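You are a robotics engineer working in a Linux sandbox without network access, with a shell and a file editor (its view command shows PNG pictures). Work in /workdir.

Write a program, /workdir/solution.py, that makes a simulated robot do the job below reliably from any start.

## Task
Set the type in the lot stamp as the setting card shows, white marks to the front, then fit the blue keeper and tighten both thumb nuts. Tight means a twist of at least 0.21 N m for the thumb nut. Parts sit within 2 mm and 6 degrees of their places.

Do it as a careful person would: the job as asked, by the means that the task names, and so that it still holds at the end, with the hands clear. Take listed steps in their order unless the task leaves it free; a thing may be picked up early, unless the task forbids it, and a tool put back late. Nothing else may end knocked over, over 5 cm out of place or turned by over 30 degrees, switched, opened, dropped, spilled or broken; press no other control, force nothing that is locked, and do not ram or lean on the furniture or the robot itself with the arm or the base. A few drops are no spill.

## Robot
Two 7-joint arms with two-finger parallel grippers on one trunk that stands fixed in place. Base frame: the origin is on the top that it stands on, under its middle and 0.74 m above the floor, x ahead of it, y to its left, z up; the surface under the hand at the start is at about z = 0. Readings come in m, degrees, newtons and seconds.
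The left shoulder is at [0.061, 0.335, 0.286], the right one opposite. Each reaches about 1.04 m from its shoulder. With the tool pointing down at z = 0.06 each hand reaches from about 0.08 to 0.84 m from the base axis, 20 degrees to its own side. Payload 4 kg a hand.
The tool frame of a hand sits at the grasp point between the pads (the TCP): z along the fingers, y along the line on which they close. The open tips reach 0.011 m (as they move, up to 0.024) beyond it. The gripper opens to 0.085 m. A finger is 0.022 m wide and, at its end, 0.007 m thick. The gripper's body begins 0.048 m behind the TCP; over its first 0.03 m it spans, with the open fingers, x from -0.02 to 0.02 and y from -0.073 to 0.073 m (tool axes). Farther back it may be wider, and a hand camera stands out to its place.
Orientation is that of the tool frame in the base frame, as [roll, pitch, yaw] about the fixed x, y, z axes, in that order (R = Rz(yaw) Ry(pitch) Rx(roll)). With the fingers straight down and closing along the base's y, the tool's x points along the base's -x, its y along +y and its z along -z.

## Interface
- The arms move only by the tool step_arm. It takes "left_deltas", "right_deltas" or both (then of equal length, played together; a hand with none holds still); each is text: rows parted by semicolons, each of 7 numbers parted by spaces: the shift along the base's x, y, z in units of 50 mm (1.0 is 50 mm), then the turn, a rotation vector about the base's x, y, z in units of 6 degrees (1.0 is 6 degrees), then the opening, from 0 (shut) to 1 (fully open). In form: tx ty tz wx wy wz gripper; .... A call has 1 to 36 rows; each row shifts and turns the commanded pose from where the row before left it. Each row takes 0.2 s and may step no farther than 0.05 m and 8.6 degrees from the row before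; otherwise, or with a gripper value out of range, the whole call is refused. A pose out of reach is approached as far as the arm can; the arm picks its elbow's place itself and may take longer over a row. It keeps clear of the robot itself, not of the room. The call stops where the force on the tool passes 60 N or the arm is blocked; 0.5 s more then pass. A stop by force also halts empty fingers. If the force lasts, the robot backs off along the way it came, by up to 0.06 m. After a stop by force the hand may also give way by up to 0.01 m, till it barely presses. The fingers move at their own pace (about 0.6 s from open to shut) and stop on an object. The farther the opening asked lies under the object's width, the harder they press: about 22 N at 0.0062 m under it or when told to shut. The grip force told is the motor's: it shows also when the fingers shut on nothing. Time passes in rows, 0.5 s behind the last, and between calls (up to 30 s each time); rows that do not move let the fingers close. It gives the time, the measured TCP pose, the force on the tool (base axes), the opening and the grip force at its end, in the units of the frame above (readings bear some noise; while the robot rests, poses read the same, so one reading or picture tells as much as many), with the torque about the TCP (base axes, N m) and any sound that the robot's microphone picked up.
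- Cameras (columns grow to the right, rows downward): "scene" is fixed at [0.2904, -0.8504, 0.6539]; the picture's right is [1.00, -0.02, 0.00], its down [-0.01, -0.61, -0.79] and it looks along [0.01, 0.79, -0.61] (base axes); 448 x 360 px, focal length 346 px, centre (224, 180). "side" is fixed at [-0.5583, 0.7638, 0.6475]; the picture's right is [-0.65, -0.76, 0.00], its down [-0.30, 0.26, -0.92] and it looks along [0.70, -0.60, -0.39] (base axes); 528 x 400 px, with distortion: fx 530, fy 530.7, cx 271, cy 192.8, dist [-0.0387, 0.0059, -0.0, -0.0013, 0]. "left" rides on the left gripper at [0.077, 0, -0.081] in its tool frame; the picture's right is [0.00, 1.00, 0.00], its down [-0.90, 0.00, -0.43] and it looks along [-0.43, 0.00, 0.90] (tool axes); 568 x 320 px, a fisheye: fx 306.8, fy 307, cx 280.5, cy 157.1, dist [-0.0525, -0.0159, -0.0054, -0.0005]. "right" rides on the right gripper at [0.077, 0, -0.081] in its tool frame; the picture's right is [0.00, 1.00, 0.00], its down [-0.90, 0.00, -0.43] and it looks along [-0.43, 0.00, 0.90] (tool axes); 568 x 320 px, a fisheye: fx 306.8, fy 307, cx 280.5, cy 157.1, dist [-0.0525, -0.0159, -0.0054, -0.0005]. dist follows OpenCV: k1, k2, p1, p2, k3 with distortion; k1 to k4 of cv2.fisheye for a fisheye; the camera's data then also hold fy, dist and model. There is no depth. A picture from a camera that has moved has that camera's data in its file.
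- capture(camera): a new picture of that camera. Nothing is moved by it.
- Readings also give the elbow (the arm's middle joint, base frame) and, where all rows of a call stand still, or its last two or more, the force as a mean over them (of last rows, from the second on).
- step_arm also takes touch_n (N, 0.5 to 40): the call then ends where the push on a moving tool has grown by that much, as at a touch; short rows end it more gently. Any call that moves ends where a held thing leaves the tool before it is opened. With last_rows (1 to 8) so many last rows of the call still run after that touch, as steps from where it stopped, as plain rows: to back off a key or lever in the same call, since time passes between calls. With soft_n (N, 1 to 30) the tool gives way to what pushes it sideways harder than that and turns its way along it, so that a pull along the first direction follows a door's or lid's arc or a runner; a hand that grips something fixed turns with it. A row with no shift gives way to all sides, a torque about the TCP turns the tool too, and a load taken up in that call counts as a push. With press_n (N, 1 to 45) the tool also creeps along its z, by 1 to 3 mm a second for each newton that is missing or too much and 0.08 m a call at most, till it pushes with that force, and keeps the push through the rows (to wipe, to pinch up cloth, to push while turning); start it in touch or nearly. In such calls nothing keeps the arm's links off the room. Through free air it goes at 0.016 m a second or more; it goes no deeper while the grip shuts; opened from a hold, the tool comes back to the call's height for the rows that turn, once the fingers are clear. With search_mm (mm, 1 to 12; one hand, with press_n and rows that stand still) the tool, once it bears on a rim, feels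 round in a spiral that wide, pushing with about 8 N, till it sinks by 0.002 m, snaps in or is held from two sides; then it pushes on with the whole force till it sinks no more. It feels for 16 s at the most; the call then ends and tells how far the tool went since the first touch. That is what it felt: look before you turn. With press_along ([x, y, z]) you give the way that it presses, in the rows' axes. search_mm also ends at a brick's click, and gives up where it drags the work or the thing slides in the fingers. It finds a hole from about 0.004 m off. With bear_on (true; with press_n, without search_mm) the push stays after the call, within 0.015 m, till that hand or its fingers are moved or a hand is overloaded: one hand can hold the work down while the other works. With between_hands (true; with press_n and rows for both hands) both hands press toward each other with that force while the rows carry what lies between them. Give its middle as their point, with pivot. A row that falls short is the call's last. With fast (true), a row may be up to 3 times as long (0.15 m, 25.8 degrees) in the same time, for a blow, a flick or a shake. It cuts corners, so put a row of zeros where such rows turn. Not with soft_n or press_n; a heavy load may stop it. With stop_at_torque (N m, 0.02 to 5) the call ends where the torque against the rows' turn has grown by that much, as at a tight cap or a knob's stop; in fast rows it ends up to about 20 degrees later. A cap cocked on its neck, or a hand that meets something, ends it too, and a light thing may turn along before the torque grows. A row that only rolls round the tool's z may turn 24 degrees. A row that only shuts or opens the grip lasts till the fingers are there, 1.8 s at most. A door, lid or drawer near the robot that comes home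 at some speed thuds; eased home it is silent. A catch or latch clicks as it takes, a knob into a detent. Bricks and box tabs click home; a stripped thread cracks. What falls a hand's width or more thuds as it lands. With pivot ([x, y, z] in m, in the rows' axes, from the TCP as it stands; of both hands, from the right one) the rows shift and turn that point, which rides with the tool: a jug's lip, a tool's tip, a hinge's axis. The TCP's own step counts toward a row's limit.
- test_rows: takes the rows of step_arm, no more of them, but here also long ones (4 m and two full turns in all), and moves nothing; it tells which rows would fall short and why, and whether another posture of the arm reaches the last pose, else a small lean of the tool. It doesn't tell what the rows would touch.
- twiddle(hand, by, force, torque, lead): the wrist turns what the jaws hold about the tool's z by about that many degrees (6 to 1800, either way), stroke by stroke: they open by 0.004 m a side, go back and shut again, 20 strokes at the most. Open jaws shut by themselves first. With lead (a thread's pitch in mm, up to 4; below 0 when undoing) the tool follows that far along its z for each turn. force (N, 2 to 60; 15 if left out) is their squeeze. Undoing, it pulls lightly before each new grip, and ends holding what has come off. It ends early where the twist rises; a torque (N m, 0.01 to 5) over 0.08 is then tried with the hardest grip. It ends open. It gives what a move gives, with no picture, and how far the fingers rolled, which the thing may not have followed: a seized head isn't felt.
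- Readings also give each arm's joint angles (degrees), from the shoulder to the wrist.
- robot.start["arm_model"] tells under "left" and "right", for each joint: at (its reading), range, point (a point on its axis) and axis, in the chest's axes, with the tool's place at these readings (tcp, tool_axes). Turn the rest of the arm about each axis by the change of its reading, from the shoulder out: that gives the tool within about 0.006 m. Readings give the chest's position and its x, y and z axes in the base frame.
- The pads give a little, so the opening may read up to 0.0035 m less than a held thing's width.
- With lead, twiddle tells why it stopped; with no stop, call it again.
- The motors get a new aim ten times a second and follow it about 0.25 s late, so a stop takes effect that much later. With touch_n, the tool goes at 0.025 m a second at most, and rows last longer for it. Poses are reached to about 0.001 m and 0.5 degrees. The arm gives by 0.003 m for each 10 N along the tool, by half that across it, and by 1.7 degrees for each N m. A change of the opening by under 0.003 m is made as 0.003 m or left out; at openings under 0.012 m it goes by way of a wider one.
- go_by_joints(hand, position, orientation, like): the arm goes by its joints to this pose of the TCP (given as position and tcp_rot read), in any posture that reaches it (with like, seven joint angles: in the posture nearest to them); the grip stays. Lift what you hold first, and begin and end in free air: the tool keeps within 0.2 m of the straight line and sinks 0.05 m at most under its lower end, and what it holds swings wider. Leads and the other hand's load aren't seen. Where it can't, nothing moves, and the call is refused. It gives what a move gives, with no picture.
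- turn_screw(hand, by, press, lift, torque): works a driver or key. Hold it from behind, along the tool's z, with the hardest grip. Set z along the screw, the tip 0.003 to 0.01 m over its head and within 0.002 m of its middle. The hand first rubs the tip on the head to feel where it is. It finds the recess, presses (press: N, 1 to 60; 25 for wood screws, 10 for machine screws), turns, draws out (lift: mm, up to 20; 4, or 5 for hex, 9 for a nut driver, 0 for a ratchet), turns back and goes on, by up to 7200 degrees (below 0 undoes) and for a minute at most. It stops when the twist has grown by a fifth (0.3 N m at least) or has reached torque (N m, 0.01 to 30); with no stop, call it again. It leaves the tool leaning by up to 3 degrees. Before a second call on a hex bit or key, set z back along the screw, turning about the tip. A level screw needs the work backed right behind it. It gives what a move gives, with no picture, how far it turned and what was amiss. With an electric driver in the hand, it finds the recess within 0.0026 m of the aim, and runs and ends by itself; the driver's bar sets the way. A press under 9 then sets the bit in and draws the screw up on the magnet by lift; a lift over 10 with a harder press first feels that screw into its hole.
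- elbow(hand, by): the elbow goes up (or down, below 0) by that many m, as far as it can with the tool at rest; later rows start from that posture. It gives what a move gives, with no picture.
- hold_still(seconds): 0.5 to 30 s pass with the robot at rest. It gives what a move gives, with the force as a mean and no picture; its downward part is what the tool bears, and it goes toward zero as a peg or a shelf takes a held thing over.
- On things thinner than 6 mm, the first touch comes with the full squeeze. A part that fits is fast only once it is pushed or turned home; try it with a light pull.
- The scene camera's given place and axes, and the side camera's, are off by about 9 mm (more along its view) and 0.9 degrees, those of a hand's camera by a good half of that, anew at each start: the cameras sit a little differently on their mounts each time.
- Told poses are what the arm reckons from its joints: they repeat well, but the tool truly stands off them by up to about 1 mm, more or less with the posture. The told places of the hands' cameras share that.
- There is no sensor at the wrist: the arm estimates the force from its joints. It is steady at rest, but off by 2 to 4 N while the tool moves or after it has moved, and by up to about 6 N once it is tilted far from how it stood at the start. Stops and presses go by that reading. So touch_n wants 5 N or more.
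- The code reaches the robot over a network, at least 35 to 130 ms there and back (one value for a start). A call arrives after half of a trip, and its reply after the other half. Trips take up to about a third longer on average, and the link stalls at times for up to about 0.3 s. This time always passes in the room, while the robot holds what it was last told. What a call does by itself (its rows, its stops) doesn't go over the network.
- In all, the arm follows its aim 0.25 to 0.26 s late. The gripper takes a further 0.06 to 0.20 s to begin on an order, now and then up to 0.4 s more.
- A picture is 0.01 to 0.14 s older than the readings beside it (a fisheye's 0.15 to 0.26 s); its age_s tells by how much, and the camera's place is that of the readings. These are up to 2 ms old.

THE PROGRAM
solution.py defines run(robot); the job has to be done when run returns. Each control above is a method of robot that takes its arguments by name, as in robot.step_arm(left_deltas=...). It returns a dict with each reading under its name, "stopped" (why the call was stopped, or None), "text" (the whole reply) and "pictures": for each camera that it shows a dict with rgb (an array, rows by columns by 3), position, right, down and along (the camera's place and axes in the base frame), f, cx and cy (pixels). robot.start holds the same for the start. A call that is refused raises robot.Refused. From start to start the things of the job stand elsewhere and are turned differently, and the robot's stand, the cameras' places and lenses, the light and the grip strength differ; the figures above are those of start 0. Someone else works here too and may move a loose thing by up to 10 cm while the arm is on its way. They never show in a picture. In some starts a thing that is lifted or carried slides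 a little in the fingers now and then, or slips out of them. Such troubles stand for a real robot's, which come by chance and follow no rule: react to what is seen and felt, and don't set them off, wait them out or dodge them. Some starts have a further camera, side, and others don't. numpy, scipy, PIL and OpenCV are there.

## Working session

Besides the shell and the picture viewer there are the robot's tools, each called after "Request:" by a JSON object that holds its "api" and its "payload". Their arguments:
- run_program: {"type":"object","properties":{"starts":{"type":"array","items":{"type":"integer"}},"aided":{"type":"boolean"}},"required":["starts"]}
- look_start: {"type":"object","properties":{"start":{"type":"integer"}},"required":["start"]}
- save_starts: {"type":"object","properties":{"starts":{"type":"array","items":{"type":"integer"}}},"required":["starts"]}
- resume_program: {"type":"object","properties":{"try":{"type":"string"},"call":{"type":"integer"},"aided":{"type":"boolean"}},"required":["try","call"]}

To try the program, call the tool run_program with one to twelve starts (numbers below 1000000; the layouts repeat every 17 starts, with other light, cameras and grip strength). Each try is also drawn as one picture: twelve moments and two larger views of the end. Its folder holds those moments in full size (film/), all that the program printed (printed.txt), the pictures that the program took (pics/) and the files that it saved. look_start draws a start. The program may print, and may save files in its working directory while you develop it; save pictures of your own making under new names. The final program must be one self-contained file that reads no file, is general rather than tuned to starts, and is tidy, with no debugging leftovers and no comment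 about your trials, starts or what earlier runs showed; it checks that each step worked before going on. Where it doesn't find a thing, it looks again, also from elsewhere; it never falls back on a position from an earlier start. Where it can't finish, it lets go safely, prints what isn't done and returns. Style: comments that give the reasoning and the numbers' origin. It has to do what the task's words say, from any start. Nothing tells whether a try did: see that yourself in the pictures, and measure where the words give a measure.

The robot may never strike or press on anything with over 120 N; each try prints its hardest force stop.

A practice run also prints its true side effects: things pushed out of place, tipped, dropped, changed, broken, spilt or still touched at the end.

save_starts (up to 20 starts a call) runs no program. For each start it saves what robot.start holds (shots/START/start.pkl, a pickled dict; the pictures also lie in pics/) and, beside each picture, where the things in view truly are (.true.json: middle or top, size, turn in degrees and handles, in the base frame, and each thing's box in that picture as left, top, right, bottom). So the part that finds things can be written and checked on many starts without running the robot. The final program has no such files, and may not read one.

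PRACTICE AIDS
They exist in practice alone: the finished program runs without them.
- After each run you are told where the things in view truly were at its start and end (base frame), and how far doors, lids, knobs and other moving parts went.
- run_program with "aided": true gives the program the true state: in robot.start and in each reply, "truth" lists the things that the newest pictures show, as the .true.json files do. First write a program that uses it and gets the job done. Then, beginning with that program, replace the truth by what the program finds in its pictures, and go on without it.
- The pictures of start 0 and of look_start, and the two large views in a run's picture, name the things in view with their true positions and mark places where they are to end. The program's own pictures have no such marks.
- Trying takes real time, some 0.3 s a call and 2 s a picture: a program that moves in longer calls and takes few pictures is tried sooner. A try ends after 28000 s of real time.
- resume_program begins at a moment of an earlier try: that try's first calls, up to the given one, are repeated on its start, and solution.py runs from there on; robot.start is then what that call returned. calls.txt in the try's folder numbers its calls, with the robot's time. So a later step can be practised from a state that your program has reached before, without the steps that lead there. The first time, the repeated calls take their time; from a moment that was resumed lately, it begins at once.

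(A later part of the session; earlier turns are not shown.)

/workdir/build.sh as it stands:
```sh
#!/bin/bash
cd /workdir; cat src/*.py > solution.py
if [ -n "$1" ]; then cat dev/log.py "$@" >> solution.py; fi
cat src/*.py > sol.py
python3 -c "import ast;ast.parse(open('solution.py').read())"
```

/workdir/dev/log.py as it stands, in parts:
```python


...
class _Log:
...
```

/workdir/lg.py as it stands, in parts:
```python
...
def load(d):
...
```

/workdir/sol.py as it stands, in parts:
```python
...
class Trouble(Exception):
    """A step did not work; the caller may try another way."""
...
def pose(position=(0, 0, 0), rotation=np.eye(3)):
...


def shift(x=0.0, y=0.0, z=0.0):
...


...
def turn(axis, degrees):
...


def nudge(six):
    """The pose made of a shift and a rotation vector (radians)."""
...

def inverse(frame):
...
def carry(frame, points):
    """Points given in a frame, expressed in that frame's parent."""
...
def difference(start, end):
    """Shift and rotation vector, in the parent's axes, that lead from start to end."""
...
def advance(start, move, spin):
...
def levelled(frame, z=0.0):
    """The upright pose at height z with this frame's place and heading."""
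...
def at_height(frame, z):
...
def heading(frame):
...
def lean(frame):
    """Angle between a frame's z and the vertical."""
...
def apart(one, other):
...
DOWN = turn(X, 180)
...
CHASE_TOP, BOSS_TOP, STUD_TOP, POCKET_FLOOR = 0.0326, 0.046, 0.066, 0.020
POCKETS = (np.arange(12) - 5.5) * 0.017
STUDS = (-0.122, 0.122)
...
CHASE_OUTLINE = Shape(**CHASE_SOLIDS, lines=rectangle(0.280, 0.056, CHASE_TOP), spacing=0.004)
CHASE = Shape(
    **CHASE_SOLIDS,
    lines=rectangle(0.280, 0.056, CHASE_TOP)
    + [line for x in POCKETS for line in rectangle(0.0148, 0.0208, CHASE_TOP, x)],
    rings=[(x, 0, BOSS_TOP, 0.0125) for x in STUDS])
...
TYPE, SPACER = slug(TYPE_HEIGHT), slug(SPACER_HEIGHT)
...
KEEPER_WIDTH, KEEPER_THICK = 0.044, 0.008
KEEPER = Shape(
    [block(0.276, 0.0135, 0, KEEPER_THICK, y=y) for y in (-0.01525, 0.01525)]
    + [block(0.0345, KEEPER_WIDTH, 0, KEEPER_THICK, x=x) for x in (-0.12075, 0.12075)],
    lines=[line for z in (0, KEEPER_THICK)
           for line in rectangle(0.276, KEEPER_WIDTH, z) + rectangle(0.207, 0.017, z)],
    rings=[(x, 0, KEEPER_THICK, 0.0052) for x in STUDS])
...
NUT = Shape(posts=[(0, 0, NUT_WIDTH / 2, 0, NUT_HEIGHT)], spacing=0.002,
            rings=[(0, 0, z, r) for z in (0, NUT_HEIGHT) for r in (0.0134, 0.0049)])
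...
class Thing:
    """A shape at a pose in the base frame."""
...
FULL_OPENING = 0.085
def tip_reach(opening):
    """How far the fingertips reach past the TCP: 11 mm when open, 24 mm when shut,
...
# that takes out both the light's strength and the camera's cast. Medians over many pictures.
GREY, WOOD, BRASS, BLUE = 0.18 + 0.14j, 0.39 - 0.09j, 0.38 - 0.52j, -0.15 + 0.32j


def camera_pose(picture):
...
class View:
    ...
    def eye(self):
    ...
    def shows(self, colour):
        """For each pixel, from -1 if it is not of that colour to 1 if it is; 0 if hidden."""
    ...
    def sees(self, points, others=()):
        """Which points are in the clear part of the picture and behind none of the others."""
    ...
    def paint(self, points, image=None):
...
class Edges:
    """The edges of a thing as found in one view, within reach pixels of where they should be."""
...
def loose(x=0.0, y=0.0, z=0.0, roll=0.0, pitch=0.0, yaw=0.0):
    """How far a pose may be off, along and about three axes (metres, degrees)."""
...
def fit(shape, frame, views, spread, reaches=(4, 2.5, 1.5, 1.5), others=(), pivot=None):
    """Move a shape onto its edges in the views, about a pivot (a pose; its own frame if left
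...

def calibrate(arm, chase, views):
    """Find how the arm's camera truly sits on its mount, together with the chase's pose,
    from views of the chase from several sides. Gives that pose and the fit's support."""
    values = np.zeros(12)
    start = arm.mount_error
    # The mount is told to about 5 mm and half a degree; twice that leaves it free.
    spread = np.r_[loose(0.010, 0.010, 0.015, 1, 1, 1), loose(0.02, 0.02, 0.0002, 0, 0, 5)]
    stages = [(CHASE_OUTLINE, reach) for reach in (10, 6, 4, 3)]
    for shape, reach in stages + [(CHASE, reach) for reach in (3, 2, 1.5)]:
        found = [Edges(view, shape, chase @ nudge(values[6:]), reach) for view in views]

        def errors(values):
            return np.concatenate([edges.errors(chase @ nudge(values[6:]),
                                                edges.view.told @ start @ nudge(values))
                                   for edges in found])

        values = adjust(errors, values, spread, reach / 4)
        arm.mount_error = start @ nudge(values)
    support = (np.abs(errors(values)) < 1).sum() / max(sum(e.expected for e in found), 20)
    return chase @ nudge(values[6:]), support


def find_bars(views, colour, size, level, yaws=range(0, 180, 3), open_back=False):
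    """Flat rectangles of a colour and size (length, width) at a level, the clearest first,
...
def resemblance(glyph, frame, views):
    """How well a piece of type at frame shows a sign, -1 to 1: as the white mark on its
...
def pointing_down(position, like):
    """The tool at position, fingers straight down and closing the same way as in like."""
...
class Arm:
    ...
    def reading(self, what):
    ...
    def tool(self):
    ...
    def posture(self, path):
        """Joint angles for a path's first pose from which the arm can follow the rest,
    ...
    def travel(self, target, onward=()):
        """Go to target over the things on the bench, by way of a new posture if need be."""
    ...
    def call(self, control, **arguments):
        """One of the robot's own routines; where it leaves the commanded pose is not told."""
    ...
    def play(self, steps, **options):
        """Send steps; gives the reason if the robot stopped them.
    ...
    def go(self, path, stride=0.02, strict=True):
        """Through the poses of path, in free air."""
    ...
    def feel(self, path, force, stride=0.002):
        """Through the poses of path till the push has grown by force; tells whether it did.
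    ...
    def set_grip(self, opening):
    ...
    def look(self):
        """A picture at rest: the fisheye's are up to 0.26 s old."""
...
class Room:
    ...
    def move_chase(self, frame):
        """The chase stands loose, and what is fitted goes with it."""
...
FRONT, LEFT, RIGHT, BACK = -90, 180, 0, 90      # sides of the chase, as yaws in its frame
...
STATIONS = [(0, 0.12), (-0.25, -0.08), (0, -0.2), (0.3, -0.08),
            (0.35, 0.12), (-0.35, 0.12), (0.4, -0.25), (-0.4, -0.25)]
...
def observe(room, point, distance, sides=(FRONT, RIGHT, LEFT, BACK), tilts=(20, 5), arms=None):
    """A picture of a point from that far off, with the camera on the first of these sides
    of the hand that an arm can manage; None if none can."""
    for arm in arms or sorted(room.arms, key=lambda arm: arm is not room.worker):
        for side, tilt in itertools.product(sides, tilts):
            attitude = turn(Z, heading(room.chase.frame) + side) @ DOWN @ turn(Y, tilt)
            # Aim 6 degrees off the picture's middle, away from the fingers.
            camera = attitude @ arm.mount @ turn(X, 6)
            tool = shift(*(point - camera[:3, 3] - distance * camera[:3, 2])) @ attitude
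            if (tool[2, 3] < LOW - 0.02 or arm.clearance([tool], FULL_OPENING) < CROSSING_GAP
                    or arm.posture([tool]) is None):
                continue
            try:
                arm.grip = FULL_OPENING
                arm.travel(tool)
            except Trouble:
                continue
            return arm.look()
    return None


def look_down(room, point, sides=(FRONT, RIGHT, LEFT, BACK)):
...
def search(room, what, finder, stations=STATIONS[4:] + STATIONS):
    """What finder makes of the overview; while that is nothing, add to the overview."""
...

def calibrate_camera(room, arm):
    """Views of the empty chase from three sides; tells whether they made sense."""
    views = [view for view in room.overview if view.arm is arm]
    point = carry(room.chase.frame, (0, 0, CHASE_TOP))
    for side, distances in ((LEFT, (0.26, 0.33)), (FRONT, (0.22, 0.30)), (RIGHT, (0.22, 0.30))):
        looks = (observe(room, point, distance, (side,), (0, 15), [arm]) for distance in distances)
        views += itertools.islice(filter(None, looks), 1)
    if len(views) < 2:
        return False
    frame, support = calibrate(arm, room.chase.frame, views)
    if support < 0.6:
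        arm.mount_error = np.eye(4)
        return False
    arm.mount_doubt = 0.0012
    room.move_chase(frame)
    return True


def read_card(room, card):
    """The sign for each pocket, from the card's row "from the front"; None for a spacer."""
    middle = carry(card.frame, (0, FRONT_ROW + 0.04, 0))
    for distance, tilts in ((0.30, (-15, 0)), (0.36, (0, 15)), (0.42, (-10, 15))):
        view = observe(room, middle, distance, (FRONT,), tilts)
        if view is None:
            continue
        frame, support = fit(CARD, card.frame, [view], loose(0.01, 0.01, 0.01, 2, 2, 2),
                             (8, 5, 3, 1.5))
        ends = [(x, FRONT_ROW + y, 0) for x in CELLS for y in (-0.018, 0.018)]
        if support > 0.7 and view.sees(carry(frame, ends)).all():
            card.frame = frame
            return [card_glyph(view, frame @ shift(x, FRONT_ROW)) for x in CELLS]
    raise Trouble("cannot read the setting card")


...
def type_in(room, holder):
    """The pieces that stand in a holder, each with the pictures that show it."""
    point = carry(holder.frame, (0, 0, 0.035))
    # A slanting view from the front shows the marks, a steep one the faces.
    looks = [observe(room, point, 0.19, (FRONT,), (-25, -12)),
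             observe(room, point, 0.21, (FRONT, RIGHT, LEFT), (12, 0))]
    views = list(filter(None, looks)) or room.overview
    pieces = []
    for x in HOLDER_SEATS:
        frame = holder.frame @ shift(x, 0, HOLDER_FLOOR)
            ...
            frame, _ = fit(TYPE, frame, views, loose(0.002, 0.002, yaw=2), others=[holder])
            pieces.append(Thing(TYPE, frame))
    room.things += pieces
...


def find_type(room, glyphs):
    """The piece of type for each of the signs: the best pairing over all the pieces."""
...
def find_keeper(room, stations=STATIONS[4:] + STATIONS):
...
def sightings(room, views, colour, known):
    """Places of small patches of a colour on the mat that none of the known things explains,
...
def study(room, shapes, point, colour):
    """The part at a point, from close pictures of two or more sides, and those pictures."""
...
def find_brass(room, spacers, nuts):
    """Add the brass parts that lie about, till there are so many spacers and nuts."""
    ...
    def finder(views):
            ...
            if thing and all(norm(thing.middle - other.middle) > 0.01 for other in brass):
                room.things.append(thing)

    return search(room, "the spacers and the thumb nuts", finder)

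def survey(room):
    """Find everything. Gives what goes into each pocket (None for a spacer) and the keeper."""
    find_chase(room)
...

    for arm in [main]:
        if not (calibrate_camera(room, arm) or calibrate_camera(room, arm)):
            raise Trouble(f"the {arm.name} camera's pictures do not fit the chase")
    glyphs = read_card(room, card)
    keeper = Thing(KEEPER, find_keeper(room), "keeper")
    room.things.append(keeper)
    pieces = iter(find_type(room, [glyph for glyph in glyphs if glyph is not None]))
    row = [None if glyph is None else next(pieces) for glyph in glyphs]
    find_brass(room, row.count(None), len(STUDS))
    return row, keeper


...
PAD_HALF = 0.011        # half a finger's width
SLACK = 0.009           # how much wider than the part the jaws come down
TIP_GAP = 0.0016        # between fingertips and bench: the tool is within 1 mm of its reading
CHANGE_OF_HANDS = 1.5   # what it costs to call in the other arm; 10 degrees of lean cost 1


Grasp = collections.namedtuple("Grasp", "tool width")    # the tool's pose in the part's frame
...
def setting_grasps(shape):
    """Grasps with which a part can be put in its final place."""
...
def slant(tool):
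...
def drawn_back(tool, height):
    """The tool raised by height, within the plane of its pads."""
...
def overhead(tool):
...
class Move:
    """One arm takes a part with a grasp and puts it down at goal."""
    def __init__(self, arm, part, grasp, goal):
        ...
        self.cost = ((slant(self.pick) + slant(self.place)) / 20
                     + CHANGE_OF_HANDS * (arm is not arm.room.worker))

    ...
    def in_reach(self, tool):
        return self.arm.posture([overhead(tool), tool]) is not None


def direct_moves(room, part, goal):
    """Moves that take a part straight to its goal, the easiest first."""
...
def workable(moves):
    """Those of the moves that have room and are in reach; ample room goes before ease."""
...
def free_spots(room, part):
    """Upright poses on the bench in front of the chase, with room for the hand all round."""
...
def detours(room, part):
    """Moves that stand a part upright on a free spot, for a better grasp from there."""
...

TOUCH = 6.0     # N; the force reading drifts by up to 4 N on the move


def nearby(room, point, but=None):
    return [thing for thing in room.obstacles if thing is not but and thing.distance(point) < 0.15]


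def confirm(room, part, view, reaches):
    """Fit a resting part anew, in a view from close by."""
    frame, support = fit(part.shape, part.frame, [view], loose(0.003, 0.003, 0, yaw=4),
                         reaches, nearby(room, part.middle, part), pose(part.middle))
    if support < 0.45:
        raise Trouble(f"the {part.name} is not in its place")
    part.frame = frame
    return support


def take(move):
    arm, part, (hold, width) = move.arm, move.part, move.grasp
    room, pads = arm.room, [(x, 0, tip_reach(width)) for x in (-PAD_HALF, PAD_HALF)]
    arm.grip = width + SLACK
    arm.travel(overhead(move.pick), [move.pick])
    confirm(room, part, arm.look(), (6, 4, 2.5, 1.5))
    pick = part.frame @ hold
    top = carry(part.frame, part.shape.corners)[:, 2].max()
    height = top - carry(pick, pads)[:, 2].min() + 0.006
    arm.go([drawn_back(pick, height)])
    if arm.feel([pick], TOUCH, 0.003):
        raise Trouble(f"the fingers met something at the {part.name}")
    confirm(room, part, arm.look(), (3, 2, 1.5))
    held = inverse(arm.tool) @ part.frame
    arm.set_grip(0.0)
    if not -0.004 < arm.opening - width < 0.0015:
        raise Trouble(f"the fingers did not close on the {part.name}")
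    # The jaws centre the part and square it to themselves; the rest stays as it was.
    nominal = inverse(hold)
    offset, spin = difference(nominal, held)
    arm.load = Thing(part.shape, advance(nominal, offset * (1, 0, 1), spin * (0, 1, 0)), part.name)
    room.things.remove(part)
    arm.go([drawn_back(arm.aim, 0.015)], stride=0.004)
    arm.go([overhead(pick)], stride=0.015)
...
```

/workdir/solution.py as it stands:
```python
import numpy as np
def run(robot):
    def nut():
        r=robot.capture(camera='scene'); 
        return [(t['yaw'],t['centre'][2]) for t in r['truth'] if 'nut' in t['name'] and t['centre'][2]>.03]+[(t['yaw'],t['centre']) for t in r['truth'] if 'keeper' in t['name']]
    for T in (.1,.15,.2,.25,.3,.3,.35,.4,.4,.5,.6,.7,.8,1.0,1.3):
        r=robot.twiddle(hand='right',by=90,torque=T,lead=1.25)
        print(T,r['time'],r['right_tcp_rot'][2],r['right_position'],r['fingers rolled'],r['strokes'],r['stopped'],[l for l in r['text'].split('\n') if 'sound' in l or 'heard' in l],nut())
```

```bash
cd /workdir && cat > ed.py <<'E'
def sub(path,a,b,n=1):
    s=open(path).read(); assert s.count(a)>=1,(path,a); open(path,'w').write(s.replace(a,b) if n==0 else s.replace(a,b,n))
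def cut(path,a,b,new):
    s=open(path).read(); i=s.index(a); j=len(s) if b is None else s.index(b,i+1); open(path,'w').write(s[:i]+new+s[j:])
G,V,A,R,S,P,J=['src/'+x+'.py' for x in('10_geometry','20_vision','30_arm','40_room','50_survey','60_grasp','70_job')]
E
python3 - <<'E'
from ed import *
sub(V,'''def calibrate(arm, chase, views):''','''def calibrate(arm, chase, views, others):''')
sub(V,'''        found = [Edges(view, shape, chase @ nudge(values[6:]), reach) for view in views]''','''        found = [Edges(view, shape, chase @ nudge(values[6:]), reach, others) for view in views]''')
sub(V,'''GREY, WOOD, BRASS, BLUE = 0.18 + 0.14j, 0.39 - 0.09j, 0.38 - 0.52j, -0.15 + 0.32j
''','''GREY, WOOD, BRASS, BLUE = 0.18 + 0.14j, 0.39 - 0.09j, 0.38 - 0.52j, -0.15 + 0.32j
COLOURS = {TYPE: GREY, SPACER: BRASS, NUT: BRASS, KEEPER: BLUE}
''')
s=open(V).read()
s+='''

def likeness(part, frame, views, others=()):
    """How clearly the views show the part at frame, up to 1: type by its sign, the rest by
    the colour of what should be their tops and sides."""
    if part.shape is TYPE:
        return resemblance(part.glyph, frame, views)
    # From each solid's corners a third of the way to its middle: well inside its silhouette.
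    points = carry(frame, np.vstack([(2 * hull + hull.mean(0)) / 3 for hull in part.shape.hulls]))
    shares = [view.paint(points, view.shows(COLOURS[part.shape]))[view.sees(points, others)]
              for view in views]
    return np.sum(np.concatenate(shares)) / max(sum(map(len, shares)), 1)
'''
open(V,'w').write(s)

sub(S,'''                arm.grip = FULL_OPENING
''','''                arm.grip = arm.grip if arm.load else FULL_OPENING
''')
sub(S,'''    for arm in arms or sorted(room.arms, key=lambda arm: arm is not room.worker):''','''    for arm in arms or sorted(room.arms, key=lambda arm: (not arm.calibrated, arm is not room.worker)):''')
cut(S,'def calibrate_camera','def read_card','''def calibrate_camera(room, arm):
    """From views of the chase from three sides, once for each arm that is needed."""
    if arm.calibrated is not None:
        return
    views = [view for view in room.overview if view.arm is arm and not room.fitted]
    point = carry(room.chase.frame, (0, 0, CHASE_TOP))
    for near in (0.22, 0.25):
        for side, distance in ((LEFT, near + 0.04), (FRONT, near), (RIGHT, near)):
            looks = (observe(room, point, distance + more, (side,), (0, 15), [arm])
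                     for more in (0, 0.08))
            views += itertools.islice(filter(None, looks), 1)
        if len(views) < 2:
            continue
        frame, support = calibrate(arm, room.chase.frame, views, list(room.fitted))
        if support > 0.6:
            if not any(other.calibrated for other in room.arms):
                room.move_chase(frame)
            arm.calibrated, arm.mount_doubt = True, 0.0012
            return
        arm.mount_error = np.eye(4)
    arm.calibrated = False
    raise Trouble(f"the {arm.name} camera's pictures do not fit the chase")


''')
sub(S,'''    for arm in [main]:
        if not (calibrate_camera(room, arm) or calibrate_camera(room, arm)):
            raise Trouble(f"the {arm.name} camera's pictures do not fit the chase")
''','''    calibrate_camera(room, main)
''')
sub(S,'''            pieces.append(Thing(TYPE, frame))''','''            pieces.append(Thing(TYPE, frame, "piece of type"))''')
sub(S,'''                room.things.append(thing)

    return search(room, "the spacers''','''                thing.name = "thumb nut" if thing.shape is NUT else "spacer"
                room.things.append(thing)

    return search(room, "the spacers''')
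sub(S,'''    """Find everything. Gives what goes into each pocket (None for a spacer) and the keeper."""''','''    """Find everything. Gives the parts in the order of their fitting: the row, keeper, nuts."""''')
sub(S,'''    pieces = iter(find_type(room, [glyph for glyph in glyphs if glyph is not None]))
    row = [None if glyph is None else next(pieces) for glyph in glyphs]
    find_brass(room, row.count(None), len(STUDS))
    return row, keeper
''','''    pieces = find_type(room, [glyph for glyph in glyphs if glyph is not None])
    brass = find_brass(room, len(glyphs) - len(pieces), len(STUDS))
    spacers, nuts = ([part for part in brass if part.shape is shape] for shape in (SPACER, NUT))
    row = [(spacers if glyph is None else pieces).pop(0) for glyph in glyphs]
    return [*row, keeper, *nuts[:len(STUDS)]]
''')

sub(P,'''CHANGE_OF_HANDS = 1.5   # what it costs to call in the other arm; 10 degrees of lean cost 1
''','''CHANGE_OF_HANDS = 2.0   # what it costs to call in the other arm; 10 degrees of lean cost 1
''')
sub(P,'''                     + CHANGE_OF_HANDS * (arm is not arm.room.worker))''','''                     + CHANGE_OF_HANDS * ((arm is not arm.room.worker) + (not arm.calibrated)))''')
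sub(P,'''        return self.arm.posture([overhead(tool), tool]) is not None
''','''        path = [overhead(tool), tool]
        return (self.arm.calibrated is not False
                and not any(np.allclose(end, path[0], atol=0.01) for end in self.arm.dead_ends)
                and self.arm.posture(path) is not None)
''')

cut(J,'TOUCH = 6.0',None,'''TOUCH = 6.0     # N; the force reading drifts by up to 4 N on the move
HOME = 10.0     # N with which a part is pushed to the end of its way
LEAD = 0.00125  # of the studs' M8 thread
TIGHT = 0.35    # N m: well over the 0.21 asked for, and under the 0.45 at which the pads slip

# A part's final frame in the chase's, and the heights at which its underside meets the rim
# of its seat and at which it comes to rest there; a nut has its thread still to go from that.
Seat = collections.namedtuple("Seat", "name frame rim rest")
SEATS = ([Seat(f"pocket {number}", shift(x, 0, POCKET_FLOOR), CHASE_TOP, POCKET_FLOOR)
          for number, x in enumerate(POCKETS, 1)]
         + [Seat("the keeper", shift(z=BOSS_TOP), STUD_TOP, BOSS_TOP)]
         + [Seat(f"the {side} thumb nut", shift(x, 0, BOSS_TOP + KEEPER_THICK), STUD_TOP, 0.062)
            for side, x in zip(("left", "right"), STUDS)])


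def nearby(room, point, but=None):
    return [thing for thing in room.obstacles if thing is not but and thing.distance(point) < 0.15]


def confirm(room, part, views, reaches, spread=loose(0.003, 0.003, yaw=4)):
    """Fit a resting part anew, in views from close by; tells whether it is still there."""
    others = nearby(room, part.middle, part)
    frame, support = fit(part.shape, part.frame, views, spread, reaches, others, pose(part.middle))
    if support < 0.4 or likeness(part, frame, views, others) < 0.45:
        return False
    part.frame = frame
    return True


def fit_chase(room, frame, view, reaches, others=()):
    """The chase's frame by a view, and its support. Once the row is full its pockets mislead."""
    shape = CHASE if len(room.fitted) < len(POCKETS) else FULL_CHASE
    moved = [Thing(part.shape, frame @ local) for part, local in room.fitted.items()]
    return fit(shape, levelled(frame), [view], loose(0.003, 0.003, yaw=1.5), reaches,
               [*moved, *others])


def locate_chase(room):
    """From a picture that has both its ends, which is given back."""
    for distance in (0.24, 0.44):
        point = carry(room.chase.frame, (0, 0, CHASE_TOP))
        view = observe(room, point, distance, (FRONT, BACK), (-15, 0, 15))
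        if view is None:
            continue
        guesses = [room.chase.frame]
        for _, frame in find_bars([view], GREY, (0.280, 0.056), CHASE_TOP)[:2]:
            frame = frame @ turn(Z, 180 * (frame[:3, 0] @ room.chase.frame[:3, 0] < 0))
            guesses.append(fit(CHASE_OUTLINE, frame, [view], loose(0.01, 0.01, yaw=3), (8, 5))[0])
        frame, support = max((fit_chase(room, guess, view, (3, 2, 1.5)) for guess in guesses),
                             key=lambda result: result[1])
        if support > 0.5:
            room.move_chase(frame)
            if distance < 0.3:
                return view
    if apart(room.chase.frame, pose(point)) > 0.04:
        return locate_chase(room)
    raise Trouble("cannot find the chase again")


def turn_right_way(room, piece):
    """Find which side of a standing piece of type is its front; tells whether it is the piece."""
    views = []
    for way in (0, 180):
        side = heading(inverse(room.chase.frame) @ piece.frame) + FRONT + way
        views += filter(None, [observe(room, piece.middle, 0.2, (side, side + 40, side - 40),
                                       (-25, -12, 0))])
    scores = [resemblance(piece.glyph, piece.frame @ turn(Z, way), views) for way in (0, 180)]
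    piece.frame = piece.frame @ turn(Z, 180 * np.argmax(scores))
    return max(scores) > 0.5


def relocate(room, part):
    """Find a part that has been moved or dropped, searching outward from where it last was."""
    room.things = [thing for thing in room.things if thing is not part]
    room.overview, last, tried = [], part.middle * (1, 1, 0), []
    look_down(room, last)
    if part.shape is KEEPER:
        part.frame = find_keeper(room)
        room.things.append(part)
        return
    colour = COLOURS[part.shape]

    def finder(views):
        # Steel, paper and shadows are as grey as type, so there all known things are left out.
        known = [t for t in room.things if colour == GREY or COLOURS.get(t.shape) == colour]
        for point in sorted(sightings(room, views, colour, known), key=lambda p: norm(p - last)):
            if any(norm(point - other) < 0.015 for other in tried):
                continue
            tried.append(point)
            thing, _ = study(room, (part.shape,), point, colour)
            if thing and all(norm(thing.middle - other.middle) > 0.01 for other in known):
                part.frame = thing.frame
                room.things.append(part)
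                if part.shape is not TYPE or lean(part.frame) > 10 or turn_right_way(room, part):
                    return True
                room.things.remove(part)
        return False

    search(room, f"the {part.name} again", finder, STATIONS)


def take(move):
    """Grip the part and lift it clear."""
    arm, part, (grasp, width) = move.arm, move.part, move.grasp
    room, pads = arm.room, [(x, 0, tip_reach(width)) for x in (-PAD_HALF, PAD_HALF)]
    arm.grip = width + SLACK
    arm.travel(overhead(move.pick), [move.pick])
    if not confirm(room, part, [arm.look()], (6, 4, 2.5, 1.5)):
        raise Trouble(f"the {part.name} is not in its place")
    pick = part.frame @ grasp
    top = carry(part.frame, part.shape.corners)[:, 2].max()
    arm.go([drawn_back(pick, top - carry(pick, pads)[:, 2].min() + 0.006)])
    if arm.feel([pick], TOUCH, 0.003):
        raise Trouble(f"the fingers met something at the {part.name}")
    if not confirm(room, part, [arm.look()], (3, 2, 1.5)):
        raise Trouble(f"the {part.name} is not between the fingers")
    seen = inverse(arm.tool) @ part.frame
    arm.set_grip(0.0)
    # The pads' give makes the opening read up to 3.5 mm short.
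    if not -0.0035 < arm.opening - width < 0.0015:
        raise Trouble(f"the fingers did not close on the {part.name}")
    # The jaws centre the part and square it to themselves; the rest stays as it was.
    offset, spin = difference(inverse(grasp), seen)
    arm.load, arm.hold = part, advance(inverse(grasp), offset * (1, 0, 1), spin * (0, 1, 0))
    arm.load_width = arm.opening
    room.things.remove(part)
    arm.go([drawn_back(arm.aim, 0.015)], stride=0.004)
    check_grip(arm)
    arm.go([overhead(pick)], stride=0.015)
    check_grip(arm)


def check_grip(arm):
    # The nut's knurl alone makes a difference of 1.2 mm.
    if abs(arm.opening - arm.load_width) > 0.0015:
        raise Trouble(f"the {arm.load.name} has slipped")


def sight(arm, chase_too=True):
    """Measure the chase and the held part in one picture, which takes out the arm's own error."""
    room, part, view = arm.room, arm.load, arm.look()
    check_grip(arm)
    part.frame = view.tool @ arm.hold
    if chase_too:
        chase, support = fit_chase(room, room.chase.frame, view, (3, 2, 1.5), [part])
        if support < 0.4:
            raise Trouble("the chase is not in its place")
        room.move_chase(chase)
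    pivot = view.tool @ shift(z=tip_reach(arm.opening) - 0.005)
    frame, _ = fit(part.shape, part.frame, [view], loose(0.001, 0.0005, 0, 0, 0.5, 0.5),
                   (3, 2, 1.5), [room.chase, *room.fitted], pivot)
    arm.hold = inverse(view.tool) @ frame
    if likeness(part, frame, [view], [room.chase, *room.fitted]) < 0.45:
        raise Trouble(f"the {part.name} has shifted in the fingers")


def wiggle(arm, radius):
    """Press lightly while going out to a small circle, twice round it and back in."""
    count = np.arange(25)
    size = np.minimum(1, np.minimum(count / 8, (24 - count) / 3))
    angle = count * np.pi / 4
    # The hand also turns to and fro, by what moves the keeper's holes half that far.
    path = np.column_stack([np.cos(angle), np.sin(angle), np.zeros((25, 3)),
                            np.sin(0.6 * angle) / (2 * STUDS[1])]) * radius * size[:, None]
    arm.play([*np.diff(path, axis=0), *np.zeros((4, 6))], press_n=8, press_along=[0, 0, -1])


def insert(move, seat):
    """Bring the held part down into its seat."""
    arm, part, room = move.arm, move.part, move.arm.room
    final = inverse(room.chase.frame) @ move.goal

    def target(level):
        return room.chase.frame @ at_height(final, level) @ inverse(arm.hold)

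    def is_in():
        return (arm.tool @ arm.hold)[2, 3] - room.chase.frame[2, 3] < (seat.rim + seat.rest) / 2

    arm.travel(overhead(move.place), [move.place])
    # Under the keeper too little of the chase shows; it was measured just before.
    sight(arm, part.shape is not KEEPER)
    for radius in (0.0014, 0.0028):
        arm.go([target(seat.rim + 0.004)], stride=0.01)
        sight(arm, part.shape in (TYPE, SPACER))
        arm.feel([target(seat.rim + 0.002), target(seat.rest - 0.005)], HOME)
        if not is_in():
            wiggle(arm, radius)
            if is_in():
                arm.feel([shift(z=-0.012) @ arm.tool], HOME)
        check_grip(arm)
        if is_in():
            return
    raise Trouble(f"the {part.name} does not go into its place")


def release(arm):
    """Open the jaws and draw them up off the part."""
    part, arm.load = arm.load, None
    part.frame = arm.tool @ arm.hold
    arm.room.things.append(part)
    arm.set_grip(min(arm.load_width + SLACK + 0.002, FULL_OPENING))
    arm.go([drawn_back(arm.aim, 0.03)], stride=0.008)


def stand(arm, goal):
    """Stand the held part on the bench by feel, since it may have slid in the fingers."""
    part, place = arm.load, goal @ inverse(arm.hold)
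    arm.travel(overhead(place), [place])
    arm.go([drawn_back(place, 0.025)], stride=0.015)
    arm.feel([drawn_back(place, -0.004)], TOUCH)
    release(arm)
    part.frame = goal


def tighten(arm, nut):
    """Run the nut down its stud and make it tight; the open hand ends round it."""
    room = arm.room
    home = room.chase.frame[2, 3] + BOSS_TOP + KEEPER_THICK
    grasp = setting_grasps(NUT)[0].tool
    nut.frame, arm.load = arm.tool @ arm.hold, None
    room.things.append(nut)
    firm = 0
    for _ in range(10):
        # The hand follows the lead even if the pads slip, so it is sent little too far.
        turns = max(nut.frame[2, 3] - home, 0) / LEAD
        reply = arm.call("twiddle", by=min(360 * turns + 240, 900) if not firm else 45,
                         lead=1000 * LEAD, torque=TIGHT if firm else TIGHT - 0.05)
        arm.grip = arm.opening
        if not confirm(room, nut, [arm.look()], (8, 5, 3, 1.5), loose(0.0003, 0.0003, 0.005)):
            raise Trouble("the nut has come off its stud")
        if nut.frame[2, 3] > home + 0.0015:
            if reply["stopped"]:
                raise Trouble("the nut binds before it is down")
        elif reply["stopped"] or firm:
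            firm += 1
            if firm == 3:
                return
        if not firm:
            arm.go([pointing_down((nut.frame @ grasp)[:3, 3], arm.aim)], stride=0.003)
    raise Trouble("the nut does not get tight")


def free_hand(arm):
    """After a step has failed: put down what the hand still holds, and get clear."""
    room, part = arm.room, arm.load
    if part is not None:
        part.frame = arm.tool @ arm.hold
        if arm.opening < 0.006:
            arm.load = None
        elif move_is_low(arm):
            arm.feel([drawn_back(arm.aim, -0.02)], TOUCH)
            release(arm)
        else:
            arm.go([overhead(arm.aim)], stride=0.01, strict=False)
            grasp = Grasp(inverse(arm.hold), arm.opening)
            part.frame = arm.tool @ arm.hold
            moves = (move for spot in free_spots(room, part)[:5] for move in workable(
                [Move(arm, part, grasp, spot @ turn(Z, side)) for side in (0, 90, 180, 270)]))
            move = next(moves, None)
            if move is None:
                raise Trouble(f"there is no place to put the {part.name} down")
            stand(arm, move.goal)
    elif arm.grip == 0:
        arm.set_grip(min(arm.opening + SLACK, FULL_OPENING))
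    arm.go([overhead(arm.aim)], stride=0.01, strict=False)


def move_is_low(arm):
    """Whether the held part has barely left the place that it was taken from."""
    return apart(arm.tool @ arm.hold, arm.taken_from) < 0.02


def next_move(room, part, seat):
    """The best move towards its seat for a part, and whether it leads straight there."""
    move = next(direct_moves(room, part, room.chase.frame @ seat.frame), None)
    detour = None if move else next(detours(room, part), None)
    if not (move or detour):
        raise Trouble(f"there is no way to take the {part.name}")
    return move or detour, move is not None


def in_place(room, part, frame):
    """Whether a new picture shows the part at frame; if so that is noted."""
    view = observe(room, carry(frame, part.shape.middle), 0.2,
                   (FRONT,) if part.shape is KEEPER else (RIGHT, FRONT, LEFT, BACK), (0, 15, -15))
    last, part.frame = part.frame, frame
    if view is not None and confirm(room, part, [view], (6, 4, 2.5, 1.5)):
        if part not in room.things:
            room.things.append(part)
        return True
    part.frame = last
    return False


def install(room, part, seat):
    """Get a part into its seat, by way of the bench if it needs a new grasp."""
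    for _ in range(8):
        if part.shape is KEEPER:
            locate_chase(room)
            if not in_place(room, part, part.frame):
                relocate(room, part)
                continue
        move, direct = next_move(room, part, seat)
        arm, origin = move.arm, part.frame
        try:
            calibrate_camera(room, arm)
            arm.taken_from = origin
            take(move)
            if not direct:
                stand(arm, move.goal)
                continue
            final = inverse(room.chase.frame) @ move.goal
            insert(move, seat)
            if part.shape is NUT:
                tighten(arm, part)
                arm.go([drawn_back(arm.aim, 0.03)], stride=0.008)
            else:
                release(arm)
            part.frame = room.chase.frame @ final
            if confirm(room, part, [arm.look()], (3, 2, 1.5), loose(0.0005, 0.0005, yaw=0.5)):
                room.fitted[part] = final
                return
            raise Trouble(f"the {part.name} is not in its seat")
        except Trouble as trouble:
            print(f"Trying again for {seat.name}: {trouble}.")
        free_hand(arm)
        if not any(in_place(room, part, frame) for frame in (part.frame, origin)):
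            relocate(room, part)
    raise Trouble(f"the {part.name} could not be fitted")


def check_row(room, view):
    """Every piece must show its sign and its white mark the right way round."""
    for part, seat in zip(room.fitted, SEATS):
        right, wrong = (likeness(part, room.chase.frame @ seat.frame @ turn(Z, way), [view],
                                 [room.chase]) for way in (0, 180))
        if right < max(0.4, wrong - 0.1):
            raise Trouble(f"{seat.name} does not show what the card asks for")


def run(robot):
    room = Room(robot)
    try:
        parts = survey(room)
        # A camera is best calibrated while the chase is still empty.
        for part, seat in zip(parts, SEATS):
            calibrate_camera(room, next_move(room, part, seat)[0].arm)
        for part, seat in zip(parts, SEATS):
            if part.shape is KEEPER:
                check_row(room, locate_chase(room))
            install(room, part, seat)
        print("The stamp is set, the keeper is on and both nuts are tight.")
    except Trouble as trouble:
        left = ", ".join(seat.name for seat in SEATS[len(room.fitted):])
        print(f"Stopped, because {trouble}. Not done: {left}.")
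    for arm in room.arms:
        try:
            free_hand(arm)
        except Trouble as trouble:
            print(f"The {arm.name} hand is not clear: {trouble}.")
''')
E
cat > dev/trace.py <<'E'

import time as _time
_R=[None]
def _t(): return '%6.1f #%d'%(_R[0].readings['time'],_R[0].robot.n)
def _c(F):
    F=inverse(_R[0].chase.frame)@F; return '(%.1f %.1f %.1f|%.1f %.1f)'%(*(F[:3,3]*1000),heading(F),lean(F))
def _six(F): return '(%.1f %.1f %.1f|%.1f %.1f %.1f)'%(*(F[:3,3]*1000),*np.degrees(difference(np.eye(4),F)[1]))
def _nm(s): return [k for k,v in globals().items() if v is s and k.isupper()][0]
_F=open('trace.txt','w')
def _p(*a): print(*a,file=_F,flush=True)
_print=print
def print(*a,**k):
    _print(*a,**k)
    if 'file' not in k and _R[0]: _p(_t(),'>>>',*a)
def _wrap(name,show,owner=None):
    f=getattr(owner,name) if owner else globals()[name]
    def g(*a,**k):
        try: r=f(*a,**k)
        except Trouble as e: _p(_t(),name,'TROUBLE',e); raise
        s=show(r,*a,**k)
        if s is not None: _p(_t(),name,s)
        return r
    if owner: setattr(owner,name,g)
    else: globals()[name]=g
_L={}
def _keep(key,i=None):
    def show(r,*a,**k): _L.setdefault(key,[]).append(r if i is None else r[i]); del _L[key][:-4]
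    return show
def _last(key): v=_L.pop(key,[]); return key+' '+' '.join('%.2f'%x for x in v)
_wrap('fit',_keep('sup',1)); _wrap('likeness',_keep('like'))
_wrap('find_chase',lambda r,room:(room.chase.frame[:2,3].round(3),round(heading(room.chase.frame))))
_wrap('calibrate',lambda r,arm,c,v,o:'%s n=%d sup %.2f %s'%(arm.name,len(v),r[1],(arm.mount_error[:3,3]*1000).round(1)))
_wrap('recognise',lambda r,sh,p,l,v,*a:(_L.clear(),'%s n=%d %.2f %s'%(_nm(r[0].shape),len(v),r[1],_c(r[0].frame)))[1])
_wrap('look_down',lambda r,room,p,*a:carry(inverse(room.chase.frame),p).round(2))
_wrap('find_keeper',lambda r,*a:_c(r))
_wrap('confirm',lambda r,room,p,*a:'%s %s %s %s'%(r,_c(p.frame),_last('sup'),_last('like')))
_wrap('sight',lambda r,arm,*a:'%s hold %s %s %s chase %s'%(_c(arm.tool@arm.hold),_six(DOWN@arm.hold),_last('sup'),_last('like'),(*(_R[0].chase.frame[:2,3]*1000).round(1).tolist(),round(float(heading(_R[0].chase.frame)),2))))
_wrap('locate_chase',lambda r,room:'%s %s'%(_last('sup'),(*(_R[0].chase.frame[:2,3]*1000).round(1).tolist(),round(float(heading(_R[0].chase.frame)),2))))
_wrap('next_move',lambda r,room,part,seat:'== %s %s %s %d/%d %s'%(seat.name,part.name,r[0].arm.name,round(slant(r[0].pick)),round(slant(r[0].place)),'' if r[1] else 'DETOUR') if _R[0].fitted or seat is SEATS[0] or not r[1] or r[0].arm is not room.worker else None)
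_wrap('insert',lambda r,move,seat:'%s F %s'%(_c(move.arm.tool@move.arm.hold),move.arm.reading('force')))
_wrap('wiggle',lambda r,arm,R:'%s %s'%(R,_c(arm.tool@arm.hold)))
for _n in('take','stand','tighten','free_hand','relocate','install','check_row','turn_right_way'): _wrap(_n,lambda r,*a,_n=_n,**k:None if _n in('take','install') else r or '')
_wrap('call',lambda r,arm,c,**k:'%s %s %s %s'%(arm.name,c,(k['by'],k['torque'],r.get('fingers rolled'),arm.reading('position')) if c=='twiddle' else '',r['stopped'] or ''),Arm)
_lsa=linear_sum_assignment
def linear_sum_assignment(S,maximize):
    a,b=_lsa(S,maximize=maximize); tot=S[a,b].sum(); m=[]
    for i,j in zip(a,b):
        S2=S.copy(); S2[i,j]=-9; x,y=_lsa(S2,maximize=True); m.append(tot-S2[x,y].sum())
    _p(_t(),'scores',S[a,b].round(2),'margins',np.round(m,2)); return a,b
_Room=Room
def Room(robot):
    _R[0]=_Room(_Log(robot)); return _R[0]
def _seat_name(p):
    x,y=carry(inverse(_R[0].chase.frame),p.frame[:3,3])[:2]
    try: return ('KPR??'[round((x-.216)/.042)] if x>0 else ('12345' if y<-.03 else '7CFGJ')[round((x+.384)/.042)])
    except IndexError: return '?'
_wrap('survey',lambda r,room:''.join('_' if p.shape is SPACER else _seat_name(p)+('' if p.frame[:3,0]@room.chase.frame[:3,0]>0 else '!') for p in r[:12]))
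E
./build.sh dev/trace.py && python3 -m pyflakes sol.py 2>/dev/null
```

```text
(no output)
```

Request:
{"api": "run_program", "payload": {"starts": [3,2], "aided": true}}

```text
start 3: the program ran to its end; ended at 1074 s after 408 calls; force stops 0; side effects: none; picture: runs/026_start3/film.png
truly, at the start (base frame, m): letter p type middle [0.405, -0.288, 0.027], turned -90.0 degrees; figure seven type middle [0.405, 0.354, 0.027], turned -90.0 degrees; brass spacer middle [0.286, -0.148, 0.017], turned -107.0 degrees; figure two type middle [0.295, 0.312, 0.027], turned -90.0 degrees; figure five type middle [0.295, 0.186, 0.027], turned -90.0 degrees; figure four type middle [0.295, 0.228, 0.027], turned -90.0 degrees; figure three type middle [0.295, 0.27, 0.027], turned -90.0 degrees; brass spacer middle [0.226, -0.161, 0.017], turned 90.0 degrees; letter g type middle [0.405, 0.228, 0.027], turned -90.0 degrees; letter r type middle [0.405, -0.33, 0.027], turned -90.0 degrees; letter k type middle [0.405, -0.246, 0.027], turned -90.0 degrees; figure one type middle [0.295, 0.354, 0.027], turned -90.0 degrees; keeper plate middle [0.184, 0.002, 0.004], turned -67.0 degrees; thumb nut middle [0.351, -0.272, 0.008], turned -85.0 degrees; thumb nut middle [0.337, -0.379, 0.008], turned -39.0 degrees; setting card middle [0.556, -0.028, 0.133], turned -91.0 degrees
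truly, at the end (base frame, m): letter p type middle [0.405, -0.288, 0.027], turned -90.0 degrees; figure seven type middle [0.405, 0.354, 0.027], turned -90.0 degrees; brass spacer middle [0.286, -0.148, 0.017], turned -107.0 degrees; figure two type middle [0.295, 0.312, 0.027], turned -90.0 degrees; figure five type middle [0.295, 0.186, 0.027], turned -90.0 degrees; figure four type middle [0.295, 0.228, 0.027], turned -90.0 degrees; figure three type middle [0.295, 0.27, 0.027], turned -90.0 degrees; brass spacer middle [0.226, -0.161, 0.017], turned 90.0 degrees; letter g type middle [0.405, 0.228, 0.027], turned -90.0 degrees; letter r type middle [0.405, -0.33, 0.027], turned -90.0 degrees; letter k type middle [0.405, -0.246, 0.027], turned -90.0 degrees; figure one type middle [0.375, 0.063, 0.039], turned -90.0 degrees; keeper plate middle [0.184, 0.002, 0.004], turned -67.0 degrees; thumb nut middle [0.351, -0.272, 0.008], turned -85.0 degrees; thumb nut middle [0.337, -0.379, 0.008], turned -39.0 degrees; letter j type middle [0.405, 0.186, 0.027], turned -90.0 degrees
Trying again for pocket 1: the right arm did not arrive: stopped in row 4 (right hand): the held thing left the tool; the commanded pose is now the measured one.
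   REFUSED go_by_joints it found no way there; nothing moved
   REFUSED go_by_joints it found no way there; nothing moved
   REFUSED go_by_joints it found no way there; nothing moved
   REFUSED go_by_joints it found no way there; nothing moved
   REFUSED go_by_joints it found no way there; nothing moved
Stopped, because there is no way to take the piece of type. Not done: pocket 1, pocket 2, pocket 3, pocket 4, pocket 5, pocket 6, pocket 7, pocket 8, pocket 9, pocket 10, pocket 11, pocket 12, the keeper, the left thumb nut, the right thumb nut.

start 2: the program ran to its end; ended at 793 s after 564 calls; force stops 0; side effects: none; picture: runs/026_start2/film.png
truly, at the start (base frame, m): letter p type middle [0.405, -0.288, 0.027], turned -90.0 degrees; figure seven type middle [0.405, 0.354, 0.027], turned -90.0 degrees; brass spacer middle [0.341, -0.463, 0.017], turned 83.0 degrees; figure two type middle [0.295, 0.312, 0.027], turned -90.0 degrees; figure five type middle [0.295, 0.186, 0.027], turned -90.0 degrees; figure four type middle [0.295, 0.228, 0.027], turned -90.0 degrees; figure three type middle [0.295, 0.27, 0.027], turned -90.0 degrees; brass spacer middle [0.484, -0.338, 0.017], turned 83.0 degrees; letter g type middle [0.405, 0.228, 0.027], turned -90.0 degrees; letter r type middle [0.405, -0.33, 0.027], turned -90.0 degrees; letter k type middle [0.405, -0.246, 0.027], turned -90.0 degrees; figure one type middle [0.295, 0.354, 0.027], turned -90.0 degrees; keeper plate middle [0.166, 0.009, 0.004], turned 84.0 degrees; thumb nut middle [0.278, -0.147, 0.008], turned -53.0 degrees; thumb nut middle [0.329, -0.236, 0.008], turned -44.0 degrees; setting card middle [0.563, 0.087, 0.133], turned -95.0 degrees
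truly, at the end (base frame, m): letter p type middle [0.375, -0.123, 0.039], turned -89.0 degrees; figure seven type middle [0.375, -0.106, 0.039], turned -90.0 degrees; brass spacer middle [0.375, -0.005, 0.037], turned -90.0 degrees; figure two type middle [0.375, -0.073, 0.039], turned -90.0 degrees; figure five type middle [0.375, -0.055, 0.039], turned -89.0 degrees; figure four type middle [0.375, -0.038, 0.039], turned -90.0 degrees; figure three type middle [0.375, -0.022, 0.039], turned -90.0 degrees; brass spacer middle [0.375, -0.09, 0.037], turned -90.0 degrees; letter g type middle [0.375, 0.013, 0.039], turned -90.0 degrees; letter r type middle [0.375, 0.03, 0.039], turned -90.0 degrees; letter k type middle [0.375, 0.047, 0.039], turned -90.0 degrees; figure one type middle [0.375, 0.064, 0.039], turned -90.0 degrees; keeper plate middle [0.166, 0.009, 0.004], turned 84.0 degrees; thumb nut middle [0.278, -0.147, 0.008], turned -53.0 degrees; thumb nut middle [0.329, -0.236, 0.008], turned -44.0 degrees; type chase middle [0.375, -0.03, 0.033], turned -90.0 degrees
Trying again for the keeper: the keeper is not between the fingers.
Trying again for the keeper: the keeper is not between the fingers.
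Trying again for the keeper: the keeper is not between the fingers.
Trying again for the keeper: the keeper is not between the fingers.
Trying again for the keeper: the keeper is not between the fingers.
Trying again for the keeper: the keeper is not between the fingers.
Trying again for the keeper: the keeper is not between the fingers.
Trying again for the keeper: the keeper is not between the fingers.
Stopped, because the keeper could not be fitted. Not done: the keeper, the left thumb nut, the right thumb nut.
```

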